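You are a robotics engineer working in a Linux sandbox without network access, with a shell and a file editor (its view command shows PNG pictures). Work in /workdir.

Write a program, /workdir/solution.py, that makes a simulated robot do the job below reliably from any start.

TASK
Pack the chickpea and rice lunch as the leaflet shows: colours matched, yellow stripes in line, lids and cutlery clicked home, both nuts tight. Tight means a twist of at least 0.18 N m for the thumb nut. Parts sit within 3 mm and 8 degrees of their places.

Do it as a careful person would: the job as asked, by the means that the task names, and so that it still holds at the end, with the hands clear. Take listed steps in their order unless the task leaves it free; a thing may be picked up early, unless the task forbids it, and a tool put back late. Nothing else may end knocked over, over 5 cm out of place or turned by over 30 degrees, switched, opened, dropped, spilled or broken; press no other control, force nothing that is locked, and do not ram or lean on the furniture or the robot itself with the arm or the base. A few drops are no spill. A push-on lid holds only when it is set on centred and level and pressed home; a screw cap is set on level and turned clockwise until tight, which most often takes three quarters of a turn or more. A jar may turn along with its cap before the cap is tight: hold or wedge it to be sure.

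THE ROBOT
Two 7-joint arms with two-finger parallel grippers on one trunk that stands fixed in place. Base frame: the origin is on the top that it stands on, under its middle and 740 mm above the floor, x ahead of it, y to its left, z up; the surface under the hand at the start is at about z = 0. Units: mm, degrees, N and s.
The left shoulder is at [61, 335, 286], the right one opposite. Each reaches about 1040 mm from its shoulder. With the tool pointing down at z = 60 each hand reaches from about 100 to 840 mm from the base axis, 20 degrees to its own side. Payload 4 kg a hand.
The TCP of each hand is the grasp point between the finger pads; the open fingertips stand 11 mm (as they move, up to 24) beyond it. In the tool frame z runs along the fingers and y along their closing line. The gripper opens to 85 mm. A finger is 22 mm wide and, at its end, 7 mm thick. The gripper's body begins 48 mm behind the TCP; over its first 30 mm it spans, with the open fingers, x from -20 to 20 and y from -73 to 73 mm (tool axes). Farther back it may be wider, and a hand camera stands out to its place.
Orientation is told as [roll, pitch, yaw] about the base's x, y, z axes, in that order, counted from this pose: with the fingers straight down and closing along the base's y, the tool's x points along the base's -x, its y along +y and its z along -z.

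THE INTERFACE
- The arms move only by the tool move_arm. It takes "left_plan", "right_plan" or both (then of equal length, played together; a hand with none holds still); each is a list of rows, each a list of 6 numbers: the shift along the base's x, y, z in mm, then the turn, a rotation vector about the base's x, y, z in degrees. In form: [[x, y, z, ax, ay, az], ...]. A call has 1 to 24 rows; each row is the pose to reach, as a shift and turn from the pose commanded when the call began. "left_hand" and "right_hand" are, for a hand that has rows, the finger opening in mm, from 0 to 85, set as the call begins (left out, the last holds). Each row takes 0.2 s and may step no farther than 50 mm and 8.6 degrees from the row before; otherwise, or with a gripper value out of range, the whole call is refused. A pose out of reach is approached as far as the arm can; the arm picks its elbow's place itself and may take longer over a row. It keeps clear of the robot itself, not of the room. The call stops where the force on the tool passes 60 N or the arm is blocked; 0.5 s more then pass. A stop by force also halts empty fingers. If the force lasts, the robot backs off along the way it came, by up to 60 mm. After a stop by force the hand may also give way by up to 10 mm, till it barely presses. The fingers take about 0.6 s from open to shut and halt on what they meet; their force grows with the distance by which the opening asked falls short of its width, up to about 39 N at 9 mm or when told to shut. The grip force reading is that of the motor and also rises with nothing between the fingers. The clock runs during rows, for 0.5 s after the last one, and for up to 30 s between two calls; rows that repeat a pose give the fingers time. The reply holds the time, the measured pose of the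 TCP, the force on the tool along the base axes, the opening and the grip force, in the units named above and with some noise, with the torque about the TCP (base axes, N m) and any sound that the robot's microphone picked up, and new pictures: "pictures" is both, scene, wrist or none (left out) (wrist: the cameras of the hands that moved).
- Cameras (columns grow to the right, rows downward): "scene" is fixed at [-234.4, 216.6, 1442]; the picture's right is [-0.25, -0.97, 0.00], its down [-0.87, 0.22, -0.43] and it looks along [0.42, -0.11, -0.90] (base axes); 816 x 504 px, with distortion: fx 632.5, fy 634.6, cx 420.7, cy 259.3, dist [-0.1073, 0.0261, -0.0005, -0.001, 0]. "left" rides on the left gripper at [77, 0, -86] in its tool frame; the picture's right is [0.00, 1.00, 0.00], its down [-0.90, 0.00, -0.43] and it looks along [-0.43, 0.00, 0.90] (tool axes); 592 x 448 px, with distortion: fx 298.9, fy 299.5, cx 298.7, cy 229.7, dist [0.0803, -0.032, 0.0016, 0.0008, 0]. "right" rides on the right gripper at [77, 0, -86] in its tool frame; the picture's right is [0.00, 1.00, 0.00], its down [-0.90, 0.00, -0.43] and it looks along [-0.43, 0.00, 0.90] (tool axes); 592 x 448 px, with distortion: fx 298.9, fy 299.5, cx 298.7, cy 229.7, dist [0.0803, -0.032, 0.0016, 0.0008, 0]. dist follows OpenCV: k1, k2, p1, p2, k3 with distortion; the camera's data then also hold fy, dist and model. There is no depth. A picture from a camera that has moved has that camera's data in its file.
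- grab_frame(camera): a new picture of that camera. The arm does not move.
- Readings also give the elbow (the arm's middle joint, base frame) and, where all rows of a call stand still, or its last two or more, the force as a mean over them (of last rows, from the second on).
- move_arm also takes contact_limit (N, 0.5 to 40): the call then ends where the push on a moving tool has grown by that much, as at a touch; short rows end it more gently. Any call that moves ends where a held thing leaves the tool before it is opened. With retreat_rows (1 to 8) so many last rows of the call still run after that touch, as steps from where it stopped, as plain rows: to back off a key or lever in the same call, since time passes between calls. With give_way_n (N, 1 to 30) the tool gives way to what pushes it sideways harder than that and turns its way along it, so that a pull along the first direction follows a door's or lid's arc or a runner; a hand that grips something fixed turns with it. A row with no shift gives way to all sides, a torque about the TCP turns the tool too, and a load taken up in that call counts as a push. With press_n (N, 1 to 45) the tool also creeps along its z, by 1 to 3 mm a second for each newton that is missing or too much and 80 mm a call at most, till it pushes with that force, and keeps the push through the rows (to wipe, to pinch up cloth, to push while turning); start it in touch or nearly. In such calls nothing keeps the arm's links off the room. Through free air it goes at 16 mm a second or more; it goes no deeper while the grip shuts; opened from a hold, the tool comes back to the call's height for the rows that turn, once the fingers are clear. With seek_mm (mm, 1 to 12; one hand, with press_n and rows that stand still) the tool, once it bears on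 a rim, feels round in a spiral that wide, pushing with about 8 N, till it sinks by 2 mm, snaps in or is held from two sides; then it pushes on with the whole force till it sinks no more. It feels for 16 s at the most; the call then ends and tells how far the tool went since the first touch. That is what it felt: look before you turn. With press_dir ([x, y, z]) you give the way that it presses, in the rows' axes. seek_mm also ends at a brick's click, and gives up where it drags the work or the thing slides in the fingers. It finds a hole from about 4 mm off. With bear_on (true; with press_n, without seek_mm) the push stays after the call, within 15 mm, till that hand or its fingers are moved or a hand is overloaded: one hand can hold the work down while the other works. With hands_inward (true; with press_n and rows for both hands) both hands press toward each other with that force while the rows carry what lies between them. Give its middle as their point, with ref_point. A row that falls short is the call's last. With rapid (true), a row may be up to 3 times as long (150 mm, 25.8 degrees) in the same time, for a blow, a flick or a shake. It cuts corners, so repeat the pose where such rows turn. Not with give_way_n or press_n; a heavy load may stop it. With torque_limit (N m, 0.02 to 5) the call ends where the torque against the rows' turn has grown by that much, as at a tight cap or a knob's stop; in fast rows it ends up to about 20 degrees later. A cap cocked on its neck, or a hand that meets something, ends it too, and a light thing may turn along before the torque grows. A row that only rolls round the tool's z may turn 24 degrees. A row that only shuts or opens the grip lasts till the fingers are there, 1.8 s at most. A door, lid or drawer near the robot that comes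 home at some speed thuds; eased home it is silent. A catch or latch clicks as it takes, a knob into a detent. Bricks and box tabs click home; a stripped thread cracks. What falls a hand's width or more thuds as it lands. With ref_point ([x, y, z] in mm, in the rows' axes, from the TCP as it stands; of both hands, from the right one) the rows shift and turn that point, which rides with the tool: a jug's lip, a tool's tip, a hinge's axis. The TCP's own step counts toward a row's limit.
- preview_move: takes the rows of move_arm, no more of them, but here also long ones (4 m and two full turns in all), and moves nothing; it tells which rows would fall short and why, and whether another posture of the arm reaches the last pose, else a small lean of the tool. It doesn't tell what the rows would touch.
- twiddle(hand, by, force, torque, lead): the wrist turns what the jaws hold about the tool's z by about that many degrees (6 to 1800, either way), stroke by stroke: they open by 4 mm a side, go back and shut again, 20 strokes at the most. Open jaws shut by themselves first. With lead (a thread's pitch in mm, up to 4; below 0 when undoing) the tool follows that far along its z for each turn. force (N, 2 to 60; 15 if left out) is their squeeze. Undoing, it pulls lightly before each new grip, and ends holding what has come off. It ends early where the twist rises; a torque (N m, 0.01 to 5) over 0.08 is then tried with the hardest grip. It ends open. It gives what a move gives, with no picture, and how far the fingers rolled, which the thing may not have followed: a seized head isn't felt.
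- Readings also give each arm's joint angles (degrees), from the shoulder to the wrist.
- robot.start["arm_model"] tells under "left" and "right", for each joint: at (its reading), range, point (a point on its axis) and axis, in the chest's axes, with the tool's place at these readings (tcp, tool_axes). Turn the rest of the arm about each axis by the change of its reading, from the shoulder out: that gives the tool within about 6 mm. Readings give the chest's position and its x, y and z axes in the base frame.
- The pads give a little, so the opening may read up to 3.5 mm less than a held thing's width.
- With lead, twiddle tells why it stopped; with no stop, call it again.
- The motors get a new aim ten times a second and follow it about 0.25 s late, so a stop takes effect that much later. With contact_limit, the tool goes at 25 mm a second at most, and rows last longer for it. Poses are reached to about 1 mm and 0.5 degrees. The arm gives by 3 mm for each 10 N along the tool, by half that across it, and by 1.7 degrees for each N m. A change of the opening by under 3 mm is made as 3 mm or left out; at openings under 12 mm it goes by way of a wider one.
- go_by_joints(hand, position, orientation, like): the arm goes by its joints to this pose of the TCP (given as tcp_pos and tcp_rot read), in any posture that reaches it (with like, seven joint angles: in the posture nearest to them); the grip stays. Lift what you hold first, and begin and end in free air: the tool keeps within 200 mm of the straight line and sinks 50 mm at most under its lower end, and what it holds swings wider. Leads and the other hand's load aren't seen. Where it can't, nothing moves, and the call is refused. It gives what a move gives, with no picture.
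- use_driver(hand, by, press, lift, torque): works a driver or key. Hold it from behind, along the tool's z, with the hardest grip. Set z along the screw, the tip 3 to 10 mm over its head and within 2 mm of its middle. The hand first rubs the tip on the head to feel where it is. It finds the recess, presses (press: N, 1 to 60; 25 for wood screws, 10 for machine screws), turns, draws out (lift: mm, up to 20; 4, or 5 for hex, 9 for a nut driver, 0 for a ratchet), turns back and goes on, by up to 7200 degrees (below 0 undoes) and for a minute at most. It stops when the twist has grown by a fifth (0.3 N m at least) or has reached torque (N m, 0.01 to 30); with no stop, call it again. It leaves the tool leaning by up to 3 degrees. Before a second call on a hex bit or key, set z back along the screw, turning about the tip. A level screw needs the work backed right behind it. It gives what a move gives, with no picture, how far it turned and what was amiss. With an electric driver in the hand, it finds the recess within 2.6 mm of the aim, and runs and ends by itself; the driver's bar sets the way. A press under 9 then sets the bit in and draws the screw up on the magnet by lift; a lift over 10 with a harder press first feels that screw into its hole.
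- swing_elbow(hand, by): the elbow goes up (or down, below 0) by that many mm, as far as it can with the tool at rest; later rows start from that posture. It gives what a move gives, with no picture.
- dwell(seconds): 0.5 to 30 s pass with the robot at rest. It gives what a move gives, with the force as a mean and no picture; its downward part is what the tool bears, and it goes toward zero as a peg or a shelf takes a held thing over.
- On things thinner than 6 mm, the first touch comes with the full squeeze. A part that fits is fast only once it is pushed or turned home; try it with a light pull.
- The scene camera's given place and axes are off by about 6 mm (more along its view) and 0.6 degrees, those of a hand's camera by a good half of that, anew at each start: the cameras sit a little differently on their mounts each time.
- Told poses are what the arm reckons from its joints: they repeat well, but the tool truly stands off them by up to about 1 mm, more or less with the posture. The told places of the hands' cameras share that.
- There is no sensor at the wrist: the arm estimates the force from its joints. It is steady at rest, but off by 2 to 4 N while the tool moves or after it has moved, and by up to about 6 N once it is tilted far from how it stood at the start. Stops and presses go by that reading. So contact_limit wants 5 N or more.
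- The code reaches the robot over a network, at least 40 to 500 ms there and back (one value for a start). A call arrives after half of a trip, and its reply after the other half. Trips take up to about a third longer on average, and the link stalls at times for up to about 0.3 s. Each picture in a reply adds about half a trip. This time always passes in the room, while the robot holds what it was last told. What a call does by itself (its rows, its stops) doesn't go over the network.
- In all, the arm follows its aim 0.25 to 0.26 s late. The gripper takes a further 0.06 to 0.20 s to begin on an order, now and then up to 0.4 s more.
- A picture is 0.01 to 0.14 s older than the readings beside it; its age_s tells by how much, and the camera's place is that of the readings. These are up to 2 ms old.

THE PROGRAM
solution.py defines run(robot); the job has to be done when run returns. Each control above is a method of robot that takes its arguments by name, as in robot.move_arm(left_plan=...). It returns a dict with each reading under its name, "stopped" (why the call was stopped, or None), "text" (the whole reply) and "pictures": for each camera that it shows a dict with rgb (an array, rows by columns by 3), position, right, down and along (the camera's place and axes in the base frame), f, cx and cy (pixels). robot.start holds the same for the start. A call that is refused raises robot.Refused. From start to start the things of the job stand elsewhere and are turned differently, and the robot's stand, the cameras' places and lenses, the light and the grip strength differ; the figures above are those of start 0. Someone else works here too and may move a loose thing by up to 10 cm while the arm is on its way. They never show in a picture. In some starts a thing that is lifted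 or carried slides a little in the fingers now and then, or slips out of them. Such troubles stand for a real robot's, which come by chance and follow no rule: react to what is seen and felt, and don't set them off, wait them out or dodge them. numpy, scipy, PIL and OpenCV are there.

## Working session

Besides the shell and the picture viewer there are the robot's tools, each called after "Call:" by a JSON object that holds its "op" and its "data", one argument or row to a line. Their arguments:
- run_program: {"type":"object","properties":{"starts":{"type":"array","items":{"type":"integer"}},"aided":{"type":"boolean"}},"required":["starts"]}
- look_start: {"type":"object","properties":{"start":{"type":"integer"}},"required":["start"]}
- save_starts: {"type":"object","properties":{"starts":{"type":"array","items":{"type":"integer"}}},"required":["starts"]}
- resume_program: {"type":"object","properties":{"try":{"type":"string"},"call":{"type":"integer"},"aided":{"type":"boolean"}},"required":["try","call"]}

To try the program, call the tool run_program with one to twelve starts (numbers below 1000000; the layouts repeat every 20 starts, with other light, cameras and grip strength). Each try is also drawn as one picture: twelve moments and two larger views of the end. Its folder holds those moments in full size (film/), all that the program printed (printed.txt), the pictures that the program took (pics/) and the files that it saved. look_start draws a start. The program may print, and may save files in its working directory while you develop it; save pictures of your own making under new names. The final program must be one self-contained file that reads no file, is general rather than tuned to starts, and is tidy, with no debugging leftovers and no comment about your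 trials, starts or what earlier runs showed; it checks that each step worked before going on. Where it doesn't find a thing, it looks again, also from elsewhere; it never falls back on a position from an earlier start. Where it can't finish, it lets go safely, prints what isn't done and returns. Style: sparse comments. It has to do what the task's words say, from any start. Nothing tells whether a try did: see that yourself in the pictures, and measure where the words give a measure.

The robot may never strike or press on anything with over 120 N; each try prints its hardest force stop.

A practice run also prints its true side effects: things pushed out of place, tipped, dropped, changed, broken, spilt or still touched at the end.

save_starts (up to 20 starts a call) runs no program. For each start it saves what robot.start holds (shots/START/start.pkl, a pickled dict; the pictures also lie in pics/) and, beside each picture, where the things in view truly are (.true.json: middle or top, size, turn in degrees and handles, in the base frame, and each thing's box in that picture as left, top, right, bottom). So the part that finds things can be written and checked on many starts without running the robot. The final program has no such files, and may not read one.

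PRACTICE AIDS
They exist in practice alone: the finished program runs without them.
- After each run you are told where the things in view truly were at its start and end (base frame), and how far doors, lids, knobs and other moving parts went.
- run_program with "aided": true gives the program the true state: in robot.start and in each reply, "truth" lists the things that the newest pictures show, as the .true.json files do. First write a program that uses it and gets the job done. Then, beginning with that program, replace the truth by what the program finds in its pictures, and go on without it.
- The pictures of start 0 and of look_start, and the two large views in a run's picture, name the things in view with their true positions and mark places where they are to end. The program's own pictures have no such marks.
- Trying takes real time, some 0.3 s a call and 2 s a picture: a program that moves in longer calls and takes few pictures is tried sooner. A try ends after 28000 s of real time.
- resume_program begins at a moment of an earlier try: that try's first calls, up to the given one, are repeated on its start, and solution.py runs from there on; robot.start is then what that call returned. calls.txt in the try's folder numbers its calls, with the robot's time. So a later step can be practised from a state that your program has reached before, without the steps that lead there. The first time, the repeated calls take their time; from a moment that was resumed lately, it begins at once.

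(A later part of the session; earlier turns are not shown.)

```bash
cd /workdir && cat src/job.py
```

```text
# ---------------------------------------------------------------- the job

STEPS = (('tub',), ('lid',), ('shallow',), ('pot',), ('cap',), ('cover',), ('nut',), CUTLERY)
SNAPS = ('lid', 'cap', *CUTLERY)
FIXED, FIRM, SLIDING = [0.01] * 6, (2, 0.5, 0.05, 0.05, 0.05, 1), (3, 0.5, 3, 0.05, 4, 1)
TIGHT = 0.35
REGRIP = 8.0
HOPS = [(0, 0)] + [(r * np.cos(a), r * np.sin(a)) for r, count in ((1.2, 6), (2.4, 10))
                   for a in np.arange(count) * 2 * np.pi / count]
Choice = namedtuple('Choice', 'cost part hand grip skew seat', defaults=[None] * 4)


class Packer(Looker):
    def __init__(self, robot):
        super().__init__(robot)
        self.failures, self.knocks = [], 0
        self.unheard, self.doubts = [], []
        self.rod_views = []
        self.set_aside, self.missed = False, None

    # ---- choosing grips and places

    def cost(self, hand, part, pose, opening):
        """How bad it is to have the hand there; infinite where it would touch or has failed twice."""
        failed = sum(ramp(max(distance(pose, at), angle(pose, at)), 30, 10)
                     for h, p, at in self.failures if h is hand and p is part)
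        least = min(self.room(raised(pose, up), opening, part) for up in (0, 25, 50))
        if least < 1.5 or failed > 1.9 or self.room(pose, GRIPS[part.kind][0], part) < 0:
            return np.inf
        return 2 * ramp(least, 6, 1.5) + 0.3 * ramp(least, 20, 6) + 1.5 * failed

    def setting(self, hand, part, hold, known=None):
        """The cheapest seat for a part that is held like this."""
        known = {} if known is None else known
        best = (np.inf, None)
        for seat in self.seats(part):
            pose = seat.pose @ inv(hold)
            key = (hand.side, *np.round(pose[:3, :3].ravel(), 2), *np.round(pose[:2, 3]))
            if key not in known:
                known[key] = hand.strain(pose) + 0.5 * hand.strain(raised(pose, 90))
                if part.kind == 'nut' and tilt_of(pose @ DOWN) > 3:
                    known[key] = np.inf
                if known[key] < np.inf:
                    known[key] += self.cost(hand, part, pose, GRIPS[part.kind][0] + 6)
            best = min(best, (known[key] + angle(pose, hand.aim) / 1500 * (hand.load is part), seat), key=lambda b: b[0])
        return best

    def choose(self, part, hands):
        """The cheapest hand and grip, with the seat that they reach, if any. A skew grip reaches none."""
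        width, offers = GRIPS[part.kind][0], []
        ways = ([np.eye(4)], tipping_grips(part)) if part.tipped else ([np.eye(4), *skews(part)], grips(part))
        for hand, skew, (cost, grip) in product(hands, *ways):
            pose = part.pose @ skew @ grip
            cost += hand.strain(pose) + 0.5 * (hand.strain(raised(pose, 60)) == np.inf) + 0.2 * (hand is not self.busy)
            offers.append((cost + (REGRIP + tilt_of(skew) / 8) * (tilt_of(skew) > 1), hand, grip, skew))
        best, known = Choice(np.inf, part), {}
        for cost, hand, grip, skew in sorted(offers, key=lambda offer: offer[0]):
            if cost >= best.cost:
                break
            lift = max(0, 1.5 - self.headroom(part.pose @ skew @ grip, width))
            grip, seat = raised(grip, min(lift, 2)), None
            cost += lift / 3 + self.cost(hand, part, part.pose @ skew @ grip, width + 12)
            if cost < best.cost and tilt_of(skew) < 1 and not part.tipped:
                extra, seat = self.setting(hand, part, inv(grip), known)
                cost += min(extra, REGRIP)
            if cost < best.cost:
                best = Choice(cost, part, hand, grip, skew, seat)
        return best

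    def clearing(self, hand):
        """A free spot on the mat where the load can be put down and taken anew, or else the place it came from."""
        part, chart = hand.load, self.ground.chart
        free = self.ground.mat.copy()
        for other in self.parts:
            at = other.last if other.pose is None else other.pose
            if other is not part and at is not None:
                free &= ~chart.footprint(other, at, LEEWAY * (self.box_moved and other in self.packed))
        space = CELL * cv2.distanceTransform(np.uint8(free), cv2.DIST_L2, 5)
        points = np.vstack([part.skin[::4] * share for share in (1, 0.6, 0.2)])
        onward = [min((h.ease(seat.pose) for seat in self.seats(part)), default=0) for h in self.hands]
        offers = []
        for x, y, yaw in product(range(230, 560, 25), range(-300, 600, 25), range(0, 360, 30)):
            place = shift(x, y, MAT) @ turn(z=yaw)
            room, pose = space[chart.cells(apply(place, points))].min(), place @ inv(hand.hold)
            if room > 10:
                again = min(h.ease(pose) + cost for h, cost in zip(self.hands, onward))
                failed = sum(ramp(distance(pose, at), 250, 0) for h, p, at in self.failures if h is hand and p is part)
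                offers.append((hand.strain(pose) + min(again, REGRIP) + 2 * ramp(room, 70, 10) + failed
                               + distance(place, self.deep.pose) / 500 + distance(pose, hand.aim) / 1000, place))
        places = (place for cost, place in sorted(offers, key=lambda offer: offer[0])
                  if cost + self.cost(hand, part, place @ inv(hand.hold), GRIPS[part.kind][0] + 12) < np.inf)
        best = next(places, part.last)
        return next((place for place in chain([best], places) if not part.tipped or self.can_right(part, place)), best)

    def can_right(self, part, place):
        """Whether a hand could easily turn the overturned part towards upright from this place."""
        poses = [place @ grip for cost, grip in tipping_grips(part) if cost < 0.5]
        return any(hand.strain(pose) < 2 and self.cost(hand, part, pose, GRIPS[part.kind][0] + 12) < 1
                   for hand, pose in product(self.hands, poses))

    @contextmanager
    def attempt(self, hand, part, pose):
        """Counts any trouble against this pose of the hand."""
        try:
            yield
        except Trouble:
            self.failures.append((hand, part, pose))
            raise

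    # ---- taking

    def fetch(self, parts):
        """Goes for the easiest of the parts; tells whether a hand can get at any."""
        cost, part, hand, grip, skew, seat = min((self.choose(p, self.hands) for p in parts), key=lambda c: c.cost)
        if cost == np.inf:
            return False
        note('=====', part.name, cost, hand.side, grip, tilt_of(skew), seat is not None)
        with self.attempt(hand, part, part.pose @ skew @ grip):
            self.rod_views = []
            if seat and part.colour == 'teal':
                over = tool(*self.deep.pose[:2, 3], ROD_TOP, yaw_of(seat.pose @ grip))
                self.rod_views = [self.travel(hand, self.viewpoint(hand, over, 110, -15), 85, look=True)]
            self.inspect(hand, part, skew @ grip)
        choice = self.choose(part, [hand])
        if choice.hand:
            with self.attempt(hand, part, part.pose @ choice.skew @ choice.grip):
                self.grasp(hand, part, choice.grip, choice.skew)
        return True

    def make_room(self, part):
        """Takes a neighbour away from a part that no hand can get at, or else drags the part out and looks anew."""
        self.failures, skin = [], apply(part.pose, part.skin)
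        near = [p for p in self.standing(part) if p not in self.packed and p.solids[0].clearance(p.pose, skin).min() < 45]
        note('make room', part.name, [p.name for p in near])
        if near and not self.over_box(part) and self.fetch(near):
            self.set_aside = True
            return
        if part in self.searches and not self.choose(part, self.hands).hand:
            self.drag(part)
        part.lose(part.pose)

    def drag(self, part):
        """Draws a part towards free room, with the shut fingertips on top of it."""
        rim = apply(part.pose, part.skin[part.skin[:, 2] > part.height / 2])
        walls = self.fixtures + [(p.solids[0], p.pose) for p in self.standing(part)]
        way = max((shift(*20 * out) for out in FACETS),
                  key=lambda way: min(solid.clearance(at, apply(way, rim)).min() for solid, at in walls))
        top = apply(raised(part.pose, fingertip(0)), (0, 0, part.height))
        hand, pose = min(product(self.hands, (tool(*top, yaw) for yaw in range(0, 360, 30))),
                         key=lambda pair: pair[0].strain(pair[1]) + 8 * ramp(self.room(pair[1], 0, part), 8, 0))
        note('drag', part.name, part.pose, way, hand.side, pose, self.room(pose, 0, part))
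        if hand.strain(pose) < np.inf:
            self.travel(hand, raised(pose, 70), 0)
            hand.go(raised(pose, 15), step=15)
            if hand.feel(raised(pose, -15), 6):
                hand.feel(raised(way @ hand.aim, -3), 14)
            note('dragged', hand.pose, hand.read('force'))
            hand.go(raised(hand.aim, 60), step=15)

    def inspect(self, hand, part, grip):
        """Measures the part from two near views on the way down to it."""
        if part.tipped:
            grip = tool(0, 0, part.height + 15, yaw_of(grip))
        views = [self.travel(hand, self.viewpoint(hand, part.pose @ grip, 110, 45), 85, look=True)]
        obstacles = self.obstacles(part, part.pose)
        part.pose, support = fit(part, views, part.pose, (8, 8, 1, 1, 1, 8), (8, 4, 2), obstacles)
        if support > 0.3:
            views.append(self.travel(hand, self.viewpoint(hand, part.pose @ grip, 60, -10), look=True))
            part.pose, support = self.measure(part, views, obstacles)
        if support > 0.3 and part in self.searches and part.kind in LIES and sum(flipped(part, v) for v in views) > 0:
            part.flip()
            note('FLIP', part.name, part.lie[:3, 2])
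            part.pose, support = self.measure(part, views, obstacles)
        if support < 0.45:
            part.lose(part.pose)
            raise Trouble(f'the {part.name} is not where it was')

    def grasp(self, hand, part, grip, skew):
        width, pose = GRIPS[part.kind][0], part.pose @ skew @ grip
        opening = width + (14 if self.room(pose, width + 14, part) > 3 else 9)
        self.travel(hand, raised(pose, 60), opening)
        hand.way(hand.from_polar(np.r_[450, -25 * hand.sign, 200, hand.polar(pose)[3], 0, 0, 0]), lambda at: at[2, 3] > 150)
        if not hand.reaches([hand.aim, pose]):
            raise Trouble(f'the {hand.side} arm cannot get down to the {part.name}')
        hand.go(raised(pose, 25))
        # A low part that the last grip missed is taken with the fingertips down on the ground.
        lowest = raised(pose, -5 * (part is self.missed and part.height < 15))
        stopped = hand.play(paced([hand.aim, lowest], 6) + [lowest], look=True, contact_limit=8)
        if stopped and hand.pose[2, 3] > pose[2, 3] + 5.5:
            note('met', pose, hand.pose, hand.read('force'), hand.view() and '')
            part.lose(part.pose)
            raise Trouble(f'the fingers met something at the {part.name}')
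        seen, support = fit(part, [hand.view()], part.pose, (2, 2, 0.05, 0.05, 0.05, 2), (5, 3, 1.5),
                            self.obstacles(part, pose))
        note('before', inv(part.pose) @ seen, support, bool(stopped), distance(hand.pose, pose))
        if not part.tipped and (support < 0.3 and tilt_of(skew) < 1 or distance(seen, part.pose) > 4):
            part.lose(part.pose)
            raise Trouble(f'the {part.name} is not between the fingers')
        hand.play([raised(hand.aim, 1.5 if stopped else 0)] * 3, 0, look=True)
        note('grip', part.name, hand.read('finger_gap'), hand.read('grip_force'), hand.read('force'))
        narrowest = max(width / 2, width - (9 if part.tipped and part.kind == 'tub' else 4))
        if not narrowest < hand.read('finger_gap') < width + 4 + tilt_of(skew) / 6:
            hand.play([hand.aim] * 2, opening)
            part.lose(part.pose)
            self.missed = part
            raise Trouble(f'the grip missed the {part.name}')
        off = inv(hand.pose) @ part.pose @ skew @ grip
        hand.load, hand.hold = part, twist(off[:3, 3] * (1, 0, 1), rotvec(off) * (0, 1, 0)) @ inv(grip)
        part.lose(part.pose)
        hand.hold = hand.fit_load(hand.view(), FIRM, (3, 1.5, 1))[0]
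        note('held', (hand.hold @ grip)[:3, 3])
        askew = hand.read('finger_gap') > width + 1.2 or tilt_of(part.last if part.kind == 'nut' else skew) > 1
        self.set_aside, self.missed = askew or part.tipped or part is self.missed, None
        if hand.feel(raised(hand.aim, 25), 18, 4):
            self.release(hand)
            raise Trouble(f'the {part.name} is caught')
        if part.tipped:
            hand.hold = hand.hold @ part.lie
            hand.hold = hand.hold @ inv(part.lay(righted(part.lie, grip)).lie)

    def check_hold(self, hand, view):
        """Follows a load that has slid in the fingers; tells whether it is still held well enough."""
        _, still = hand.fit_load(view, FIXED, (1,))
        firm, support = hand.fit_load(view, FIRM, (2, 1, 1))
        free, best = max((hand.fit_load(view, SLIDING, (4, 2, 1, 1), sunk) for sunk in (0, -3, 3, 7)), key=lambda f: f[1])
        note('hold', still, firm[:3, 3] - hand.hold[:3, 3], support, free[:3, 3] - hand.hold[:3, 3], angle(free, hand.hold), best)
        slid = still < 0.5 * best or still < 0.15
        if slid or hand.load.period and best > support + 0.12:
            hand.hold = free
        elif support > still + 0.08:
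            hand.hold = firm
        view.load = [(solid, view.tool @ hand.hold) for solid in hand.load.solids]
        self.set_aside |= slid
        return not self.set_aside

    # ---- setting

    def release(self, hand):
        part, hand.load = hand.load, None
        part.pose = hand.pose @ hand.hold
        hand.play([hand.aim] * 2, GRIPS[part.kind][0] + 7)
        hand.go(raised(hand.aim, 30), step=15)

    def put_down(self, hand):
        part = hand.load
        pose = self.clearing(hand) @ inv(hand.hold)
        note('put down', part.name, pose)
        with self.attempt(hand, part, pose):
            self.travel(hand, raised(pose, 60))
            hand.go(raised(pose, 15), step=20)
            hand.feel(raised(pose, -12), 6)
        self.release(hand)
        part.pose = levelled(part.pose, MAT)

    def set_back(self, hand):
        hand.feel(raised(hand.aim, -5 - (hand.pose @ hand.hold)[2, 3]), 6, 4)
        self.release(hand)

    def outlook(self, hand, seat):
        """A pose over the seat from which the camera sees it past the load."""
        view, offers = copy.copy(hand.seen), []
        for x, y in ((0, 0), (-35, 0), (-60, 0), (15, 30), (15, -30), (15, 70), (15, -70)):
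            with suppress(Trouble):
                view.tool = self.viewpoint(hand, seat.pose @ inv(hand.hold) @ shift(x, y), seat.entry + 20)
                view.load = [(solid, view.tool @ hand.hold) for solid in hand.load.solids]
                near = apply(seat.host.pose, seat.guide.skin)
                near = near[np.linalg.norm(near - seat.pose[:3, 3], axis=1) < hand.load.radius + 30]
                merit = np.sqrt(np.mean(view.within(view.project(near)) & ~view.hidden(near, ())))
                merit += np.sqrt(shown(view, self.deep, self.deep.pose, ())) - np.hypot(x, y) / 400
                offers.append((merit, view.tool))
        if not offers:
            raise Trouble('there is no room over the box')
        return max(offers, key=lambda offer: offer[0])[1]

    def deliver(self, hand):
        part = hand.load
        seat = self.setting(hand, part, hand.hold)[1]
        if seat is None or self.box_moved or self.set_aside:
            return self.put_down(hand)
        with self.attempt(hand, part, seat.pose @ inv(hand.hold)):
            views = [self.travel(hand, self.outlook(hand, seat), look=True)]
            if not self.check_hold(hand, views[0]) or self.setting(hand, part, hand.hold)[1] is None:
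                return self.put_down(hand)
            self.box_moved = not self.measure_box(views)
            if self.box_moved:
                raise Trouble('the box is not where it was')
            views.append(self.travel(hand, raised(seat.pose, seat.entry + 8) @ inv(hand.hold), look=True))
            if not self.check_hold(hand, views[1]):
                return self.put_down(hand)
            self.measure_box(views)
            self.measure_seat(self.rod_views + views, seat)
            self.lower(hand, seat)
        if part.kind == 'nut':
            return self.run_down(hand, seat)
        home = part.kind not in SNAPS or self.press(hand)
        self.release(hand)
        self.check_seat(hand, part, seat)
        if not home:
            self.unheard.append(part)
            if self.unheard.count(part) < 3:
                self.packed.remove(part)
                raise Trouble(f'the {part.name} did not click home')
            self.doubts.append(f'the {part.name} was not heard to click home')

    def lower(self, hand, seat):
        """Lets the load down into its seat, and feels round for the way in where it stands on an edge."""
        kind = hand.load.kind
        rest = {'lid': 4.5, 'cap': 4.5, 'fork': 6, 'spoon': 6, 'nut': 8}.get(kind, 3)

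        def height():
            return (inv(seat.pose) @ hand.pose @ hand.hold)[2, 3]

        for x, y in HOPS:
            goal = shift(x, y) @ seat.pose @ inv(hand.hold)
            above = raised(goal, seat.entry + 2.5)
            hand.follow([hand.aim, raised(hand.aim, max(0, above[2, 3] - hand.aim[2, 3])), above], step=8)
            if not hand.feel(raised(goal, max(seat.entry - 5, 0)), 6, 1) and seat.entry > 20:
                hand.feel(raised(goal, 5), 8, 4)
            note('  hop', x, y, inv(seat.pose) @ hand.pose @ hand.hold, hand.read('force'))
            if height() < seat.entry - 2.5 and not hand.heard:
                hand.feel(raised(goal, -8), 7, 1.5)
                note('  down', inv(seat.pose) @ hand.pose @ hand.hold, hand.read('force'))
            if height() < rest or hand.heard:
                return
        self.set_aside = True
        hand.go(raised(hand.aim, seat.entry + 10 - height()), step=8)
        raise Trouble(f'the {hand.load.name} does not go into its place')

    def press(self, hand):
        """Presses the load home, harder each time; tells whether it was heard to snap."""
        for force in (14, 24, 34):
            if hand.heard:
                break
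            hand.feel(raised(hand.aim, -force - 6), force)
            note('  press', force, hand.pose @ hand.hold, hand.heard)
        return hand.heard

    def check_seat(self, hand, part, seat):
        """Counts the part as packed once a picture shows it in its place."""
        part.pose = seat.pose
        over = tool(*seat.pose[:3, 3], yaw_of(hand.aim))
        for up, back in ((100, 0), (140, 40)):
            view = self.travel(hand, self.viewpoint(hand, over, up, back), 85, look=True)
            self.packed.append(part)
            self.measure_box([view])
            self.packed.pop()
            pose, support = fit(part, [view], seat.pose, SEATED, (3, 1.5, 1), self.obstacles(part, seat.pose))
            note('RESULT', part.name, inv(seat.pose) @ pose, support)
            if support > 0.4 and distance(pose, seat.pose) < 3:
                part.pose = pose
                self.packed.append(part)
                return
        part.lose(seat.pose)
        raise Trouble(f'the {part.name} is not seen in its place')

    # ---- the nuts

    def upright(self, hand, nut, roll):
        """The hand over a rod, with its fingertips just above the cover's ear."""
        x, y = nut.pose[:2, 3]
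        z = MAT + DEEP + SHALLOW + EAR + 5 + fingertip(GRIPS['nut'][0])
        return tool(x, y, z, hand.polar(tool(x, y, z, 0))[1] + roll)

    def roll_to(self, hand, nut, roll):
        hand.roll(hand.wound() - roll)
        hand.go(self.upright(hand, nut, roll), step=5)

    def run_down(self, hand, seat):
        """Spins a nut most of the way down. Tightened alone, it would lever the cover off the other rod."""
        nut, width = hand.load, GRIPS['nut'][0]
        hand.load, nut.pose = None, shift(*(hand.pose @ hand.hold)[:2, 3], seat.pose[2, 3] + 2)
        left = 4.5 * 360
        for _ in range(12):
            start = hand.wound()
            hand.roll(np.clip(start - 75, 5, left), torque_limit=0.5)
            left -= start - hand.wound()
            note('    turned', left, hand.read('force'), hand.read('moment'), hand.pose, hand.read('joint angles'))
            hand.play([hand.aim], width + 9)
            if left < 20:
                break
            self.roll_to(hand, nut, 285)
            hand.play([hand.aim], 0)
            if abs(hand.read('finger_gap') - width) > 3.5:
                hand.play([hand.aim], width + 14)
                hand.go(raised(hand.aim, 40), step=15)
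                nut.lose(nut.pose)
                raise Trouble('the nut has come off its rod')
        self.packed.append(nut)
        hand.go(raised(hand.aim, 40), width + 12, step=15)

    def tighten(self, nut):
        """Twists a nut tight; tells how far the fingers rolled until then."""
        width = GRIPS['nut'][0]
        if self.box_moved:
            self.find_box()
        hand = min(self.hands, key=lambda h: h.ease(nut.pose) + 0.3 * (h is not self.busy))
        view = self.travel(hand, self.viewpoint(hand, self.upright(hand, nut, 240), 55, 10), 85, look=True)
        self.box_moved = not self.measure_box([view])
        ear = self.deep.pose @ shift(np.sign(apply(inv(self.deep.pose), nut.pose[:3, 3])[0]) * ROD)
        guess = shift(*ear[:2, 3], nut.pose[2, 3])
        nut.pose, support = fit(nut, [view], guess, (0.7, 0.7, 3, 0.01, 0.01, 0.01), (4, 2, 1))
        note('nut', guess, nut.pose, support)
        if self.box_moved or support < 0.35:
            nut.pose = guess
            raise Trouble('the nut is not seen on its rod')
        pose = self.upright(hand, nut, 240)
        hand.go(raised(pose, 25), width + 14)
        stopped, turned = hand.play(paced([hand.aim, pose], 6), contact_limit=8), 0.0
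        while not stopped and turned < 8 * 360:
            self.roll_to(hand, nut, 240)
            hand.take(self.robot.twiddle(hand=hand.side, by=180, torque=TIGHT, lead=1.0), moved=True)
            stopped, turned = hand.reply['stopped'], turned + max(hand.reply['fingers rolled'], 1)
            note('  twiddle', hand.reply['fingers rolled'], hand.reply['strokes'], stopped, hand.pose, hand.wound(), hand.read('joint angles'), hand.read('moment'))
        hand.play([hand.aim], width + 14)
        hand.go(raised(hand.aim, 40), step=15)
        if 'torque asked' not in (stopped or ''):
            raise Trouble('the nut did not get tight')
        return turned

    def tighten_both(self):
        """Tightens the nuts in turn until one is found still tight after the other."""
        nuts, tight = self.packed[:-3:-1], 0
        for k in range(8):
            try:
                turned = self.tighten(nuts[k % 2])
                note('===== tighten', turned)
                tight += 1
                if tight > 2 and turned < 60:
                    return
            except (Trouble, self.robot.Refused) as trouble:
                self.report(trouble)
                tight = 0
        if tight < 2:
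            self.doubts.append('the nuts are not both tight')

    # ---- the steps

    def report(self, trouble):
        note('TROUBLE', trouble)
        self.knocks += isinstance(trouble, Blocked)
        if self.knocks > 3 or self.vain_searches > 5:
            raise trouble
        print(f'{trouble}; trying again')

    def install(self, parts):
        """Packs one of these parts. One that has come to lie in or on the box goes first."""
        for _ in range(40):
            try:
                if self.busy.load:
                    self.deliver(self.busy)
                elif self.box_moved:
                    self.find_box()
                elif lost := [p for p in (parts if self.vain_searches else self.loose()) if p.pose is None]:
                    self.locate(lost[0])
                elif not self.fetch(due := [p for p in parts if self.over_box(p)] or parts):
                    self.make_room(due[0])
            except (Trouble, self.robot.Refused) as trouble:
                self.report(trouble)
            if self.packed[-1] in parts:
                return
        raise Trouble(f'the {parts[0].name} could not be packed')

    def pack(self):
        self.take_stock()
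        for kinds in STEPS:
            while parts := [p for p in self.loose() if p.kind in kinds]:
                self.install(parts)
            if kinds == ('nut',):
                self.tighten_both()

    def finish(self):
        """Puts down what is still held and takes the hand away."""
        hand = self.busy
        for way in (self.put_down, self.set_back, self.release):
            if hand and hand.load:
                with suppress(Trouble, self.robot.Refused):
                    way(hand)
        if hand:
            with suppress(Trouble, self.robot.Refused):
                self.travel(hand, hand.park)


def run(robot):
    packer = Packer(robot)
    try:
        packer.pack()
    except Exception as trouble:
        print(f'Giving up: {trouble}.')
    packer.finish()
    undone = [f'the {part.name} is not packed' for part in packer.loose()] + packer.doubts
    print('Not done: ' + '; '.join(undone) + '.' if undone else 'The lunch is packed.')
```

```bash
cd /workdir && cat src/head.py src/look.py src/find.py
```

```text
"""Packs the chickpea and rice lunch box in the order of its leaflet."""
import copy
from collections import namedtuple
from contextlib import contextmanager, suppress
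from functools import lru_cache
from itertools import chain, product

import cv2
import numpy as np
from numpy.linalg import inv
from scipy.spatial.transform import Rotation
# ---------------------------------------------------------------- getting about and looking

SURVEY = {'left': [(330, 580), (540, 450), (300, 350), (300, 120), (540, 200)],
          'right': [(300, -260), (540, -180), (520, 50), (300, -40)]}
SEATED = (0.8, 0.8, 0.01, 0.01, 0.01, 0.7)


class Looker(Scene):
    """Keeps the scene true to the pictures. One hand works at a time; the other is parked."""

    def __init__(self, robot):
        super().__init__()
        self.robot = robot
        self.hands = [Hand(robot, 'left'), Hand(robot, 'right')]
        self.busy = None
        self.surveys, self.searches, self.vain_searches = 0, [], 0

    def travel(self, hand, goal, opening=None, look=False):
        """Goes to the goal over everything that stands in the way."""
        if self.busy not in (None, hand):
            self.travel(self.busy, self.busy.park)
        self.busy = hand
        if np.abs(hand.read('joint angles')[2:5:2]).max() > 120 and not hand.load:
            hand.unwind()
        if abs(hand.wound() - 180) > 172:
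            hand.roll(hand.wound() - np.clip(hand.wound(), 40, 320))
        hand.raise_elbow()
        wary = distance(hand.aim, goal) > (90 if hand.load else 150)
        path = hand.way(goal, lambda pose: self.passes(hand, pose, wary))
        if opening and len(path) > 2 and self.room(hand.aim, opening) < 3:
            hand.follow(path[:2])
            path = path[1:]
        return hand.follow(path, opening, look)

    def viewpoint(self, hand, pose, up, back=0.0):
        """The nearest pose above the given one that is within reach and clear of things."""
        polar = hand.polar(raised(pose, up) @ shift(x=-back))
        polar[3] = np.clip(polar[3], 20, 340)
        changes = sorted(((out, rise) for out in (0, -30, 30, -60, 60, -90) for rise in range(0, 200, 12)),
                         key=lambda c: 2 * abs(c[0]) + c[1])
        for out, rise in changes:
            pose = hand.from_polar(polar + (out, 0, rise, 0, 0, 0, 0))
            if hand.berth(pose) > APART + 16 and self.passes(hand, pose):
                return pose
        raise Trouble('there is no room to look from')

    def look_round(self, hand, pose, stations):
        """Views of a spot from several rolls of the hand and heights."""
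        bearing = hand.polar(levelled(pose) @ DOWN)[1]
        return [self.travel(hand, self.viewpoint(hand, tool(*pose[:2, 3], 0, bearing + roll), height), 85, look=True)
                for roll, height in stations]

    def nearest(self, pose):
        """The hand that looks at the spot most easily."""
        return min(self.hands,
                   key=lambda h: abs(np.hypot(*(pose[:2, 3] - h.shoulder[:2])) - 440) + 120 * (h is not self.busy))

    def survey(self):
        """Views of the whole table, each time from other places."""
        dx, dy, swing = ((0, 0, 0), (-45, 60, 30), (30, -60, -30))[self.surveys % 3]
        self.surveys += 1
        stations = [(hand, hand.polar(tool(x + dx, y + dy, 330, (90 + swing) * hand.sign)))
                    for hand in self.hands for x, y in SURVEY[hand.side]]
        return [self.travel(hand, hand.from_polar(polar), 85, look=True) for hand, polar in stations]

    def take_stock(self):
        for hand in self.hands[::-1]:
            hand.unwind()
            hand.follow(hand.route(hand.park, lambda pose: self.passes(hand, pose)), 85)
        views = self.survey()
        for hand in self.hands:
            hand.mat = balance([view for view in views if view.mount is hand.mount])
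        self.ground = Ground(Chart(views))
        self.fixtures += self.ground.leaflet
        while any(p.pose is None for p in self.parts) and self.surveys < 3:
            views += self.survey()
            self.gather(Chart(views))
        for hand, part in ((self.hands[1], self.cover), (self.hands[0], self.deep)):
            if not any(self.calibrate(hand, part) for _ in range(3)):
                raise Trouble(f'the {hand.side} camera gave no clear views of the {part.name}')
        self.review(views, [p for p in self.standing() if p not in (self.deep, self.cover)])
        self.gather(Chart(views))

    def gather(self, chart, far=False):
        """Searches for the missing parts on the table, the big ones first."""
        for group in (self.parts[:3], self.parts[3:], self.parts):
            search(chart, [p for p in group if p.pose is None], self.standing(), far | self.ground.behind)

    def review(self, views, parts):
        """Measures those of the parts that the views show, and forgets those that are gone."""
        for part in parts:
            obstacles = self.obstacles(part, part.pose)
            best = best_views(views, part, part.pose, obstacles)
            if shown(best[0], part, part.pose, obstacles) > 0.7:
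                pose, support = fit(part, best, part.pose, FLAT if part.colour == 'teal' else FREE, (3, 1.5), obstacles)
                part.pose = pose
                if support < 0.3:
                    note('gone', part.name, pose, support)
                    part.lose(pose)

    def calibrate(self, hand, part):
        """Finds how the camera truly sits on the hand, from views of a part all round."""
        if part.pose is None:
            self.locate(part)
        views = self.look_round(hand, part.pose, ((320, 196), (230, 136), (140, 196), (50, 136)))
        guess, obstacles = levelled(part.pose, MAT), self.obstacles(part, part.pose)

        def pose(x):
            hand.mount[:] = x[6:]
            return guess @ twist(x[:3], x[3:6])

        x, support, _ = align(lambda x: [Sighting(v, part, pose(x), obstacles) for v in views],
                              lambda x: [inv(inv(pose(x)) @ v.pose) for v in views],
                              (8, 8, 0.01, 0.02, 0.02, 3, 4, 4, 4, 0.5, 0.5, 0.5), (8, 5, 3, 1.5, 1, 1))
        part.pose = pose(x)
        note('mount', hand.side, x, support, part.pose)
        if support < 0.5:
            hand.mount[:] = 0
            part.lose(guess)
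        return support >= 0.5

    def locate(self, part):
        """Looks for a part round the place where it was last, then in and on the box, then all over the table."""
        views = []
        self.searches.append(part)
        if part.last is not None and self.searches.count(part) % 3:
            views = self.look_round(self.nearest(part.last), part.last, ((110, 270), (250, 270)))
            self.pick_out(part, views, 280)
        if part.pose is None:
            self.pick_out(part, views + self.survey(), np.inf)
        note('located', part.name, part.lie[:3, 2], part.pose)
        self.vain_searches = (self.vain_searches + 1) * (part.pose is None)
        if part.pose is None:
            raise Trouble(f'the {part.name} is nowhere to be seen')

    def pick_out(self, part, views, reach):
        """Searches the views within reach of where the part was last: the table first, then the box."""
        chart = Chart(views)
        far = part.last is not None and np.hypot(chart.x - part.last[0, 3], chart.y - part.last[1, 3]) > reach
        self.review(views, [p for p in self.loose() if p.pose is not None])
        self.gather(chart, far)
        if part.pose is None and part.last is not None and self.deep.pose is not None:
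            self.search_box(part, chart, far)

    def search_box(self, part, chart, far):
        tier = max((p for p in self.packed if p.colour == 'teal'), key=lambda p: p.pose[2, 3])
        levels = {round(p.pose[2, 3] + (FLOOR if p.kind in ('deep', 'shallow') else p.height))
                  for p in self.packed if p.pose[2, 3] >= tier.pose[2, 3] and p.kind != 'nut'}
        levels |= {round(seat.pose[2, 3]) for seat in self.seats(part)}
        taken = far | ~chart.footprint(self.deep, self.deep.pose, 25)
        for twin in (p for p in self.packed if p.name == part.name):
            taken |= chart.footprint(twin, twin.pose, 14)
        search(chart, [part], self.packed, taken, levels)

    def measure(self, part, views, obstacles):
        """The pose of a loose part. Away from the mat's edge it takes good evidence to think it leaning."""
        def best(guesses, spread):
            return max((fit(part, views, guess, spread, (6, 3, 1.5, 1), obstacles) for guess in guesses), key=lambda f: f[1])

        on_mat = self.ground.mat[self.ground.chart.footprint(part, part.pose, 8)].all()
        flat = best([levelled(part.pose, z) @ turn(z=yaw) for z in ((MAT,) if on_mat else (MAT, 0))
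                     for yaw in ((0, 180) if part.kind in CUTLERY else (0,))], FLAT)
        rolled = [levelled(flat[0], MAT / 2) @ turn(x=roll) for roll in (-30, 30) if part.kind in CUTLERY and not on_mat]
        free = best([part.pose, flat[0], *rolled], FREE)
        note('measure', part.name, *free, *flat, on_mat)
        return flat if flat[1] > free[1] - (0.15 if on_mat else 0.02) else free

    def move_box(self, pose):
        change = pose @ inv(self.deep.pose)
        for part in self.packed:
            part.pose = change @ part.pose

    def measure_box(self, views):
        """Fits everything that is packed so far as one body; tells whether it is still there."""
        near = [(p.solids[0], p.pose) for p in self.loose() if p.pose is not None and distance(p.pose, self.deep.pose) < 250]
        pose, support = fit(Assembly(self.packed), views, levelled(self.deep.pose, MAT), (3, 3, 0.01, 0.01, 0.01, 2),
                            (4, 2, 1), near)
        note('box', pose, inv(self.deep.pose) @ pose, support)
        if support > 0.3:
            self.move_box(pose)
        return support > 0.3

    def measure_seat(self, views, seat):
        """Fits just the shape that guides the load into its seat."""
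        others = [(s, p.pose) for p in self.packed if p is not seat.guide for s in p.solids if s.colour != 'steel']
        pose, support = fit(seat.guide, views, seat.host.pose, SEATED, (2, 1, 1), others)
        note('guide', seat.guide.name, inv(seat.host.pose) @ pose, support)
        if support > 0.4:
            seat.host.pose = pose

    def find_box(self):
        """Looks for the box after it has been moved, from other sides if need be."""
        hand, box, views = self.nearest(self.deep.pose), Assembly(self.packed), []
        stack = copy.copy(self.deep)
        stack.height = sum(part.height for part in self.packed if part.colour == 'teal')
        stack.looks = {'black'}.union(*((part.colour, *part.looks) for part in self.packed))
        for rolls in ((110, 250), (180, 40, 320)):
            views += self.look_round(hand, self.deep.pose, [(roll, 330) for roll in rolls])
            guesses = [guess @ turn(z=180 * (guess[:3, 0] @ self.deep.pose[:3, 0] < 0))
                       for _, guess in Chart(views).candidates(stack, np.zeros_like(self.ground.behind))]
            pose, support = max((fit(box, views, guess, FLAT, (10, 6, 3, 1.5)) for guess in [self.deep.pose] + guesses),
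                                key=lambda result: result[1])
            note('find box', pose, support)
            if support > 0.4:
                self.move_box(levelled(pose, MAT))
                self.box_moved = False
                return
        raise Trouble('the box is nowhere to be seen')
# ---------------------------------------------------------------- finding things

CELL = 2.0
TABLE = (20.0, 720.0, -560.0, 820.0)
FLAT = (8, 8, 0.05, 0.03, 0.03, 8)
FREE = (8, 8, 4, 8, 8, 8)


class Chart:
    """A top-down map, drawn from several views."""

    def __init__(self, views, bounds=TABLE):
        self.views, self.corner = views, np.array(bounds[::2])
        self.x, self.y = np.meshgrid(np.arange(*bounds[:2], CELL), np.arange(*bounds[2:], CELL), indexing='ij')
        self.layers = {}

    def layer(self, z):
        """For each view, the cells' pixels at this height and how much they count."""
        if z not in self.layers:
            self.layers = dict(list(self.layers.items())[-1:])
            points = np.stack([self.x, self.y, np.full_like(self.x, z)], -1)
            self.layers[z] = []
            for view in self.views:
                uv = view.project(points).astype(np.float32)
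                sight = view.pose[:3, 3] - points
                steep = sight[..., 2] / np.linalg.norm(sight, axis=-1)
                self.layers[z].append((uv, (view.clear(uv) * steep ** 4).astype(np.float16)))
        return self.layers[z]

    def map(self, colours, levels):
        """Where the views show one of the colours at all these heights."""
        total, weights = np.zeros(self.x.shape, np.float32), np.full(self.x.shape, 1e-3, np.float32)
        for view, *layers in zip(self.views, *(self.layer(z) for z in levels)):
            image = np.minimum(sum(view.mask(c) for c in colours), 1)
            weight = np.min([np.float32(weight) for _, weight in layers], 0)
            total += weight * np.min([view.sample(uv, image) for uv, _ in layers], 0)
            weights += weight
        return total / weights

    def cells(self, points):
        index = np.round((np.asarray(points)[..., :2] - self.corner) / CELL).astype(int)
        return tuple(np.moveaxis(np.clip(index, 0, np.array(self.x.shape) - 1), -1, 0))

    def footprint(self, part, pose, grow=0.0):
        image = np.zeros(self.x.shape, np.uint8)
        hull = cv2.convexHull(np.stack(self.cells(apply(pose, part.skin))[::-1], 1).astype(np.int32))
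        cv2.fillConvexPoly(image, hull, 1)
        if grow:
            cv2.polylines(image, [hull], True, 1, int(2 * grow / CELL))
        return image > 0

    def candidates(self, part, taken, level=MAT, count=4):
        """Poses on this level where the map looks most like the part."""
        levels = [level + part.height - 4] + [level + 3] * (part.height > 20 and part.looks != ('grain',))
        image = self.map(part.looks, levels) * ~taken
        half = int(part.radius / CELL) + 7
        yaws = np.arange(0, 180 if part.colour == 'teal' else max(part.period, 1), 600 / max(part.radius, 60))
        scores = []
        for yaw in yaws:
            shape = np.zeros((2 * half + 1, 2 * half + 1), np.uint8)
            for solid in part.solids:
                corners = apply(turn(z=yaw), solid.skin(3))[:, 1::-1] / CELL + half
                cv2.fillConvexPoly(shape, cv2.convexHull(np.round(16 * corners).astype(np.int32)), 1, shift=4)
            band = cv2.dilate(shape, cv2.getStructuringElement(cv2.MORPH_ELLIPSE, (9, 9))) - shape
            scores.append(cv2.filter2D(image, -1, shape / shape.sum() - band / band.sum(), borderType=cv2.BORDER_CONSTANT))
        scores = np.array(scores)
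        best, found = scores.max(0), []
        while len(found) < count and best.max() > 0.15:
            cell = np.unravel_index(best.argmax(), best.shape)
            pose = shift(self.x[cell], self.y[cell], level) @ turn(z=yaws[scores[:, cell[0], cell[1]].argmax()])
            found.append((best[cell], pose))
            best[np.hypot(self.x - pose[0, 3], self.y - pose[1, 3]) < max(0.8 * part.radius, 25)] = 0
        return found


def fit(part, views, guess, spread, stages, obstacles=()):
    """The part's pose that suits the views best, and how well the pictures bear it out."""
    middle = shift(z=part.height / 2)
    cameras = [inv(v.pose) for v in views]

    def pose(x):
        return guess @ middle @ twist(x[:3], x[3:]) @ inv(middle)

    x, support, count = align(lambda x: [Sighting(v, part, pose(x), obstacles) for v in views],
                              lambda x: [c @ pose(x) for c in cameras], spread, stages)
    return pose(x), support * ramp(count, 0, 15)


def shown(view, part, pose, obstacles):
    """The share of the part that the view can show."""
    points = apply(pose, part.skin[::max(1, len(part.skin) // 24)])
    return np.mean(view.within(view.project(points)) & ~view.hidden(points, obstacles, 3))


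def best_views(views, part, pose, obstacles, count=3):
    """The views of one hand that show most of the part."""
    merits = [shown(view, part, pose, obstacles) ** 2 / distance(view.pose, pose) for view in views]
    order = np.argsort(merits)[::-1]
    first = views[order[0]]
    return [views[k] for k in order if views[k].mount is first.mount and merits[k] >= 0.5 * merits[order[0]]][:count]


def marks(part, views, pose):
    """How well the coloured marks on a tier or the cover agree with the pose."""
    total = 0.0
    for solid in part.solids:
        if solid.colour not in (None, 'teal'):
            top = np.c_[solid.points - 1.3 * solid.normals, np.full(len(solid.points), solid.high)]
            points = apply(pose @ solid.at, top)
            total += sum(v.sample(v.project(points)[None], v.mask(solid.colour)).mean() for v in views)
    return total


def flipped(part, view):
    """1 if the view shows a hollow face where a plain one should be or the reverse, -1 if not, 0 if it cannot tell."""
    solid = part.solids[0]
    eye = apply(inv(part.pose @ solid.at), view.pose[:3, 3])
    face = solid.high if eye[2] > solid.low else solid.low
    spokes = solid.points[:, None] - solid.normals[:, None] * np.arange(1.5, 9)[:, None]
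    uv = view.project(apply(part.pose @ solid.at, np.insert(spokes, 2, face, axis=2)))
    if abs(eye[2] - face) < 0.3 * np.linalg.norm(eye) or view.clear(uv).mean() < 0.9:
        return 0
    shades = np.log(view.sample(uv, cv2.GaussianBlur(view.rgb, (0, 0), 0.7)) + 40)
    hollow = np.median(np.ptp(shades, axis=1).max(-1)) > 0.22
    note('   relief', np.median(np.ptp(shades, axis=1).max(-1)), face, abs(eye[2] - face) / np.linalg.norm(eye))
    return 1 if hollow != ((face == solid.high) == (solid.wall > 0)) else -1


def spot(chart, part, obstacles, taken, levels):
    """The poses of the part that the chart's views bear out, each with its merit."""
    for score, guess in (offer for level in levels for offer in chart.candidates(part, taken, level)):
        views = best_views(chart.views, part, guess, obstacles)
        if part.colour == 'teal':
            pose = fit(part, views, guess, FLAT, (6, 3), obstacles)[0]
            pose = max((pose, pose @ turn(z=180)), key=lambda p: marks(part, views, p))
            pose, support = fit(part, views, pose, FLAT, (3, 1.5), obstacles)
            support += 0.2
        else:
            pose, support = fit(part, views, guess, FREE, (4, 2, 1), obstacles)
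        core = apply(pose, [(0, 0, part.height), (0, 0, 0.65 * part.height)])
        buried = any(solid.clearance(at, core).min() < -4 for solid, at in obstacles)
        if support > 0.45 and support + score > 0.85 and not buried:
            yield support + 0.3 * score - 0.05 * part.tipped, part, pose


def search(chart, wanted, known, taken, levels=(MAT,)):
    """Gives poses to those wanted parts that the chart's views show on these levels; the surest go first."""
    obstacles = [(s, p.pose) for p in known for s in p.solids[:1]]
    taken = taken.copy()
    for part in known:
        taken |= chart.footprint(part, part.pose) & (MAT in levels)
    offers = [(*offer, part) for part in wanted
              for lie in (np.eye(4), *(() if part.last is None else LIES.get(part.kind, ())))
              for offer in spot(chart, copy.copy(part).lay(lie), obstacles, taken, levels)]
    for _, model, pose, part in sorted(offers, key=lambda offer: -offer[0]):
        shape = chart.footprint(model, pose)
        if part.pose is None and taken[shape].mean() < 0.3:
            part.lay(model.lie).pose = pose
            taken |= shape


class Ground:
    """The mat, the bare table and the leaflet, as the first survey shows them."""

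    def __init__(self, chart):
        self.chart = Chart([])
        self.bare = cv2.medianBlur(chart.map(('wood',), (MAT,)), 5) > 0.6
        self.leaflet, self.behind = [], np.zeros(chart.x.shape, bool)
        paper = cv2.morphologyEx(np.uint8(chart.map(('paper',), (MAT,)) > 0.4), cv2.MORPH_CLOSE, np.ones((5, 5)))
        count, labels, stats, _ = cv2.connectedComponentsWithStats(paper)
        widest = 1 + stats[1:, cv2.CC_STAT_WIDTH].argmax() if count > 1 else 0
        if widest and stats[widest, cv2.CC_STAT_WIDTH] * CELL > 250:
            sheet = labels == widest
            foot = np.percentile(np.where(sheet, chart.x, np.inf).min(0)[sheet.any(0)], 30)
            edge = chart.y[sheet & (np.abs(chart.x - foot - 6) < 7)]
            left, right = edge.max(), min(edge.min(), edge.max() - 420)
            profile = [(foot, 0), (foot + 200, 0), (foot + 200, 290), (foot + 90, 290)]
            self.leaflet = [(Solid(profile, -left, -right, at=turn(x=90)), np.eye(4))]
            self.behind = (chart.x > foot) & (chart.y < left + 0.5 * (chart.x - foot))
        patches = cv2.morphologyEx(np.uint8(chart.map(('mat',), (MAT,)) > 0.4), cv2.MORPH_OPEN, np.ones((9, 9)))
        _, labels, stats, _ = cv2.connectedComponentsWithStats(patches)
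        for k in np.argsort(stats[1:, cv2.CC_STAT_AREA])[-1:]:
            patches = cv2.fillConvexPoly(0 * patches, cv2.convexHull(cv2.findNonZero(np.uint8(labels == k + 1))), 1)
        self.mat = (patches > 0) & ~self.bare & ~self.behind

    def level(self, points):
        return np.where(self.bare[self.chart.cells(points)], 0, MAT)
```

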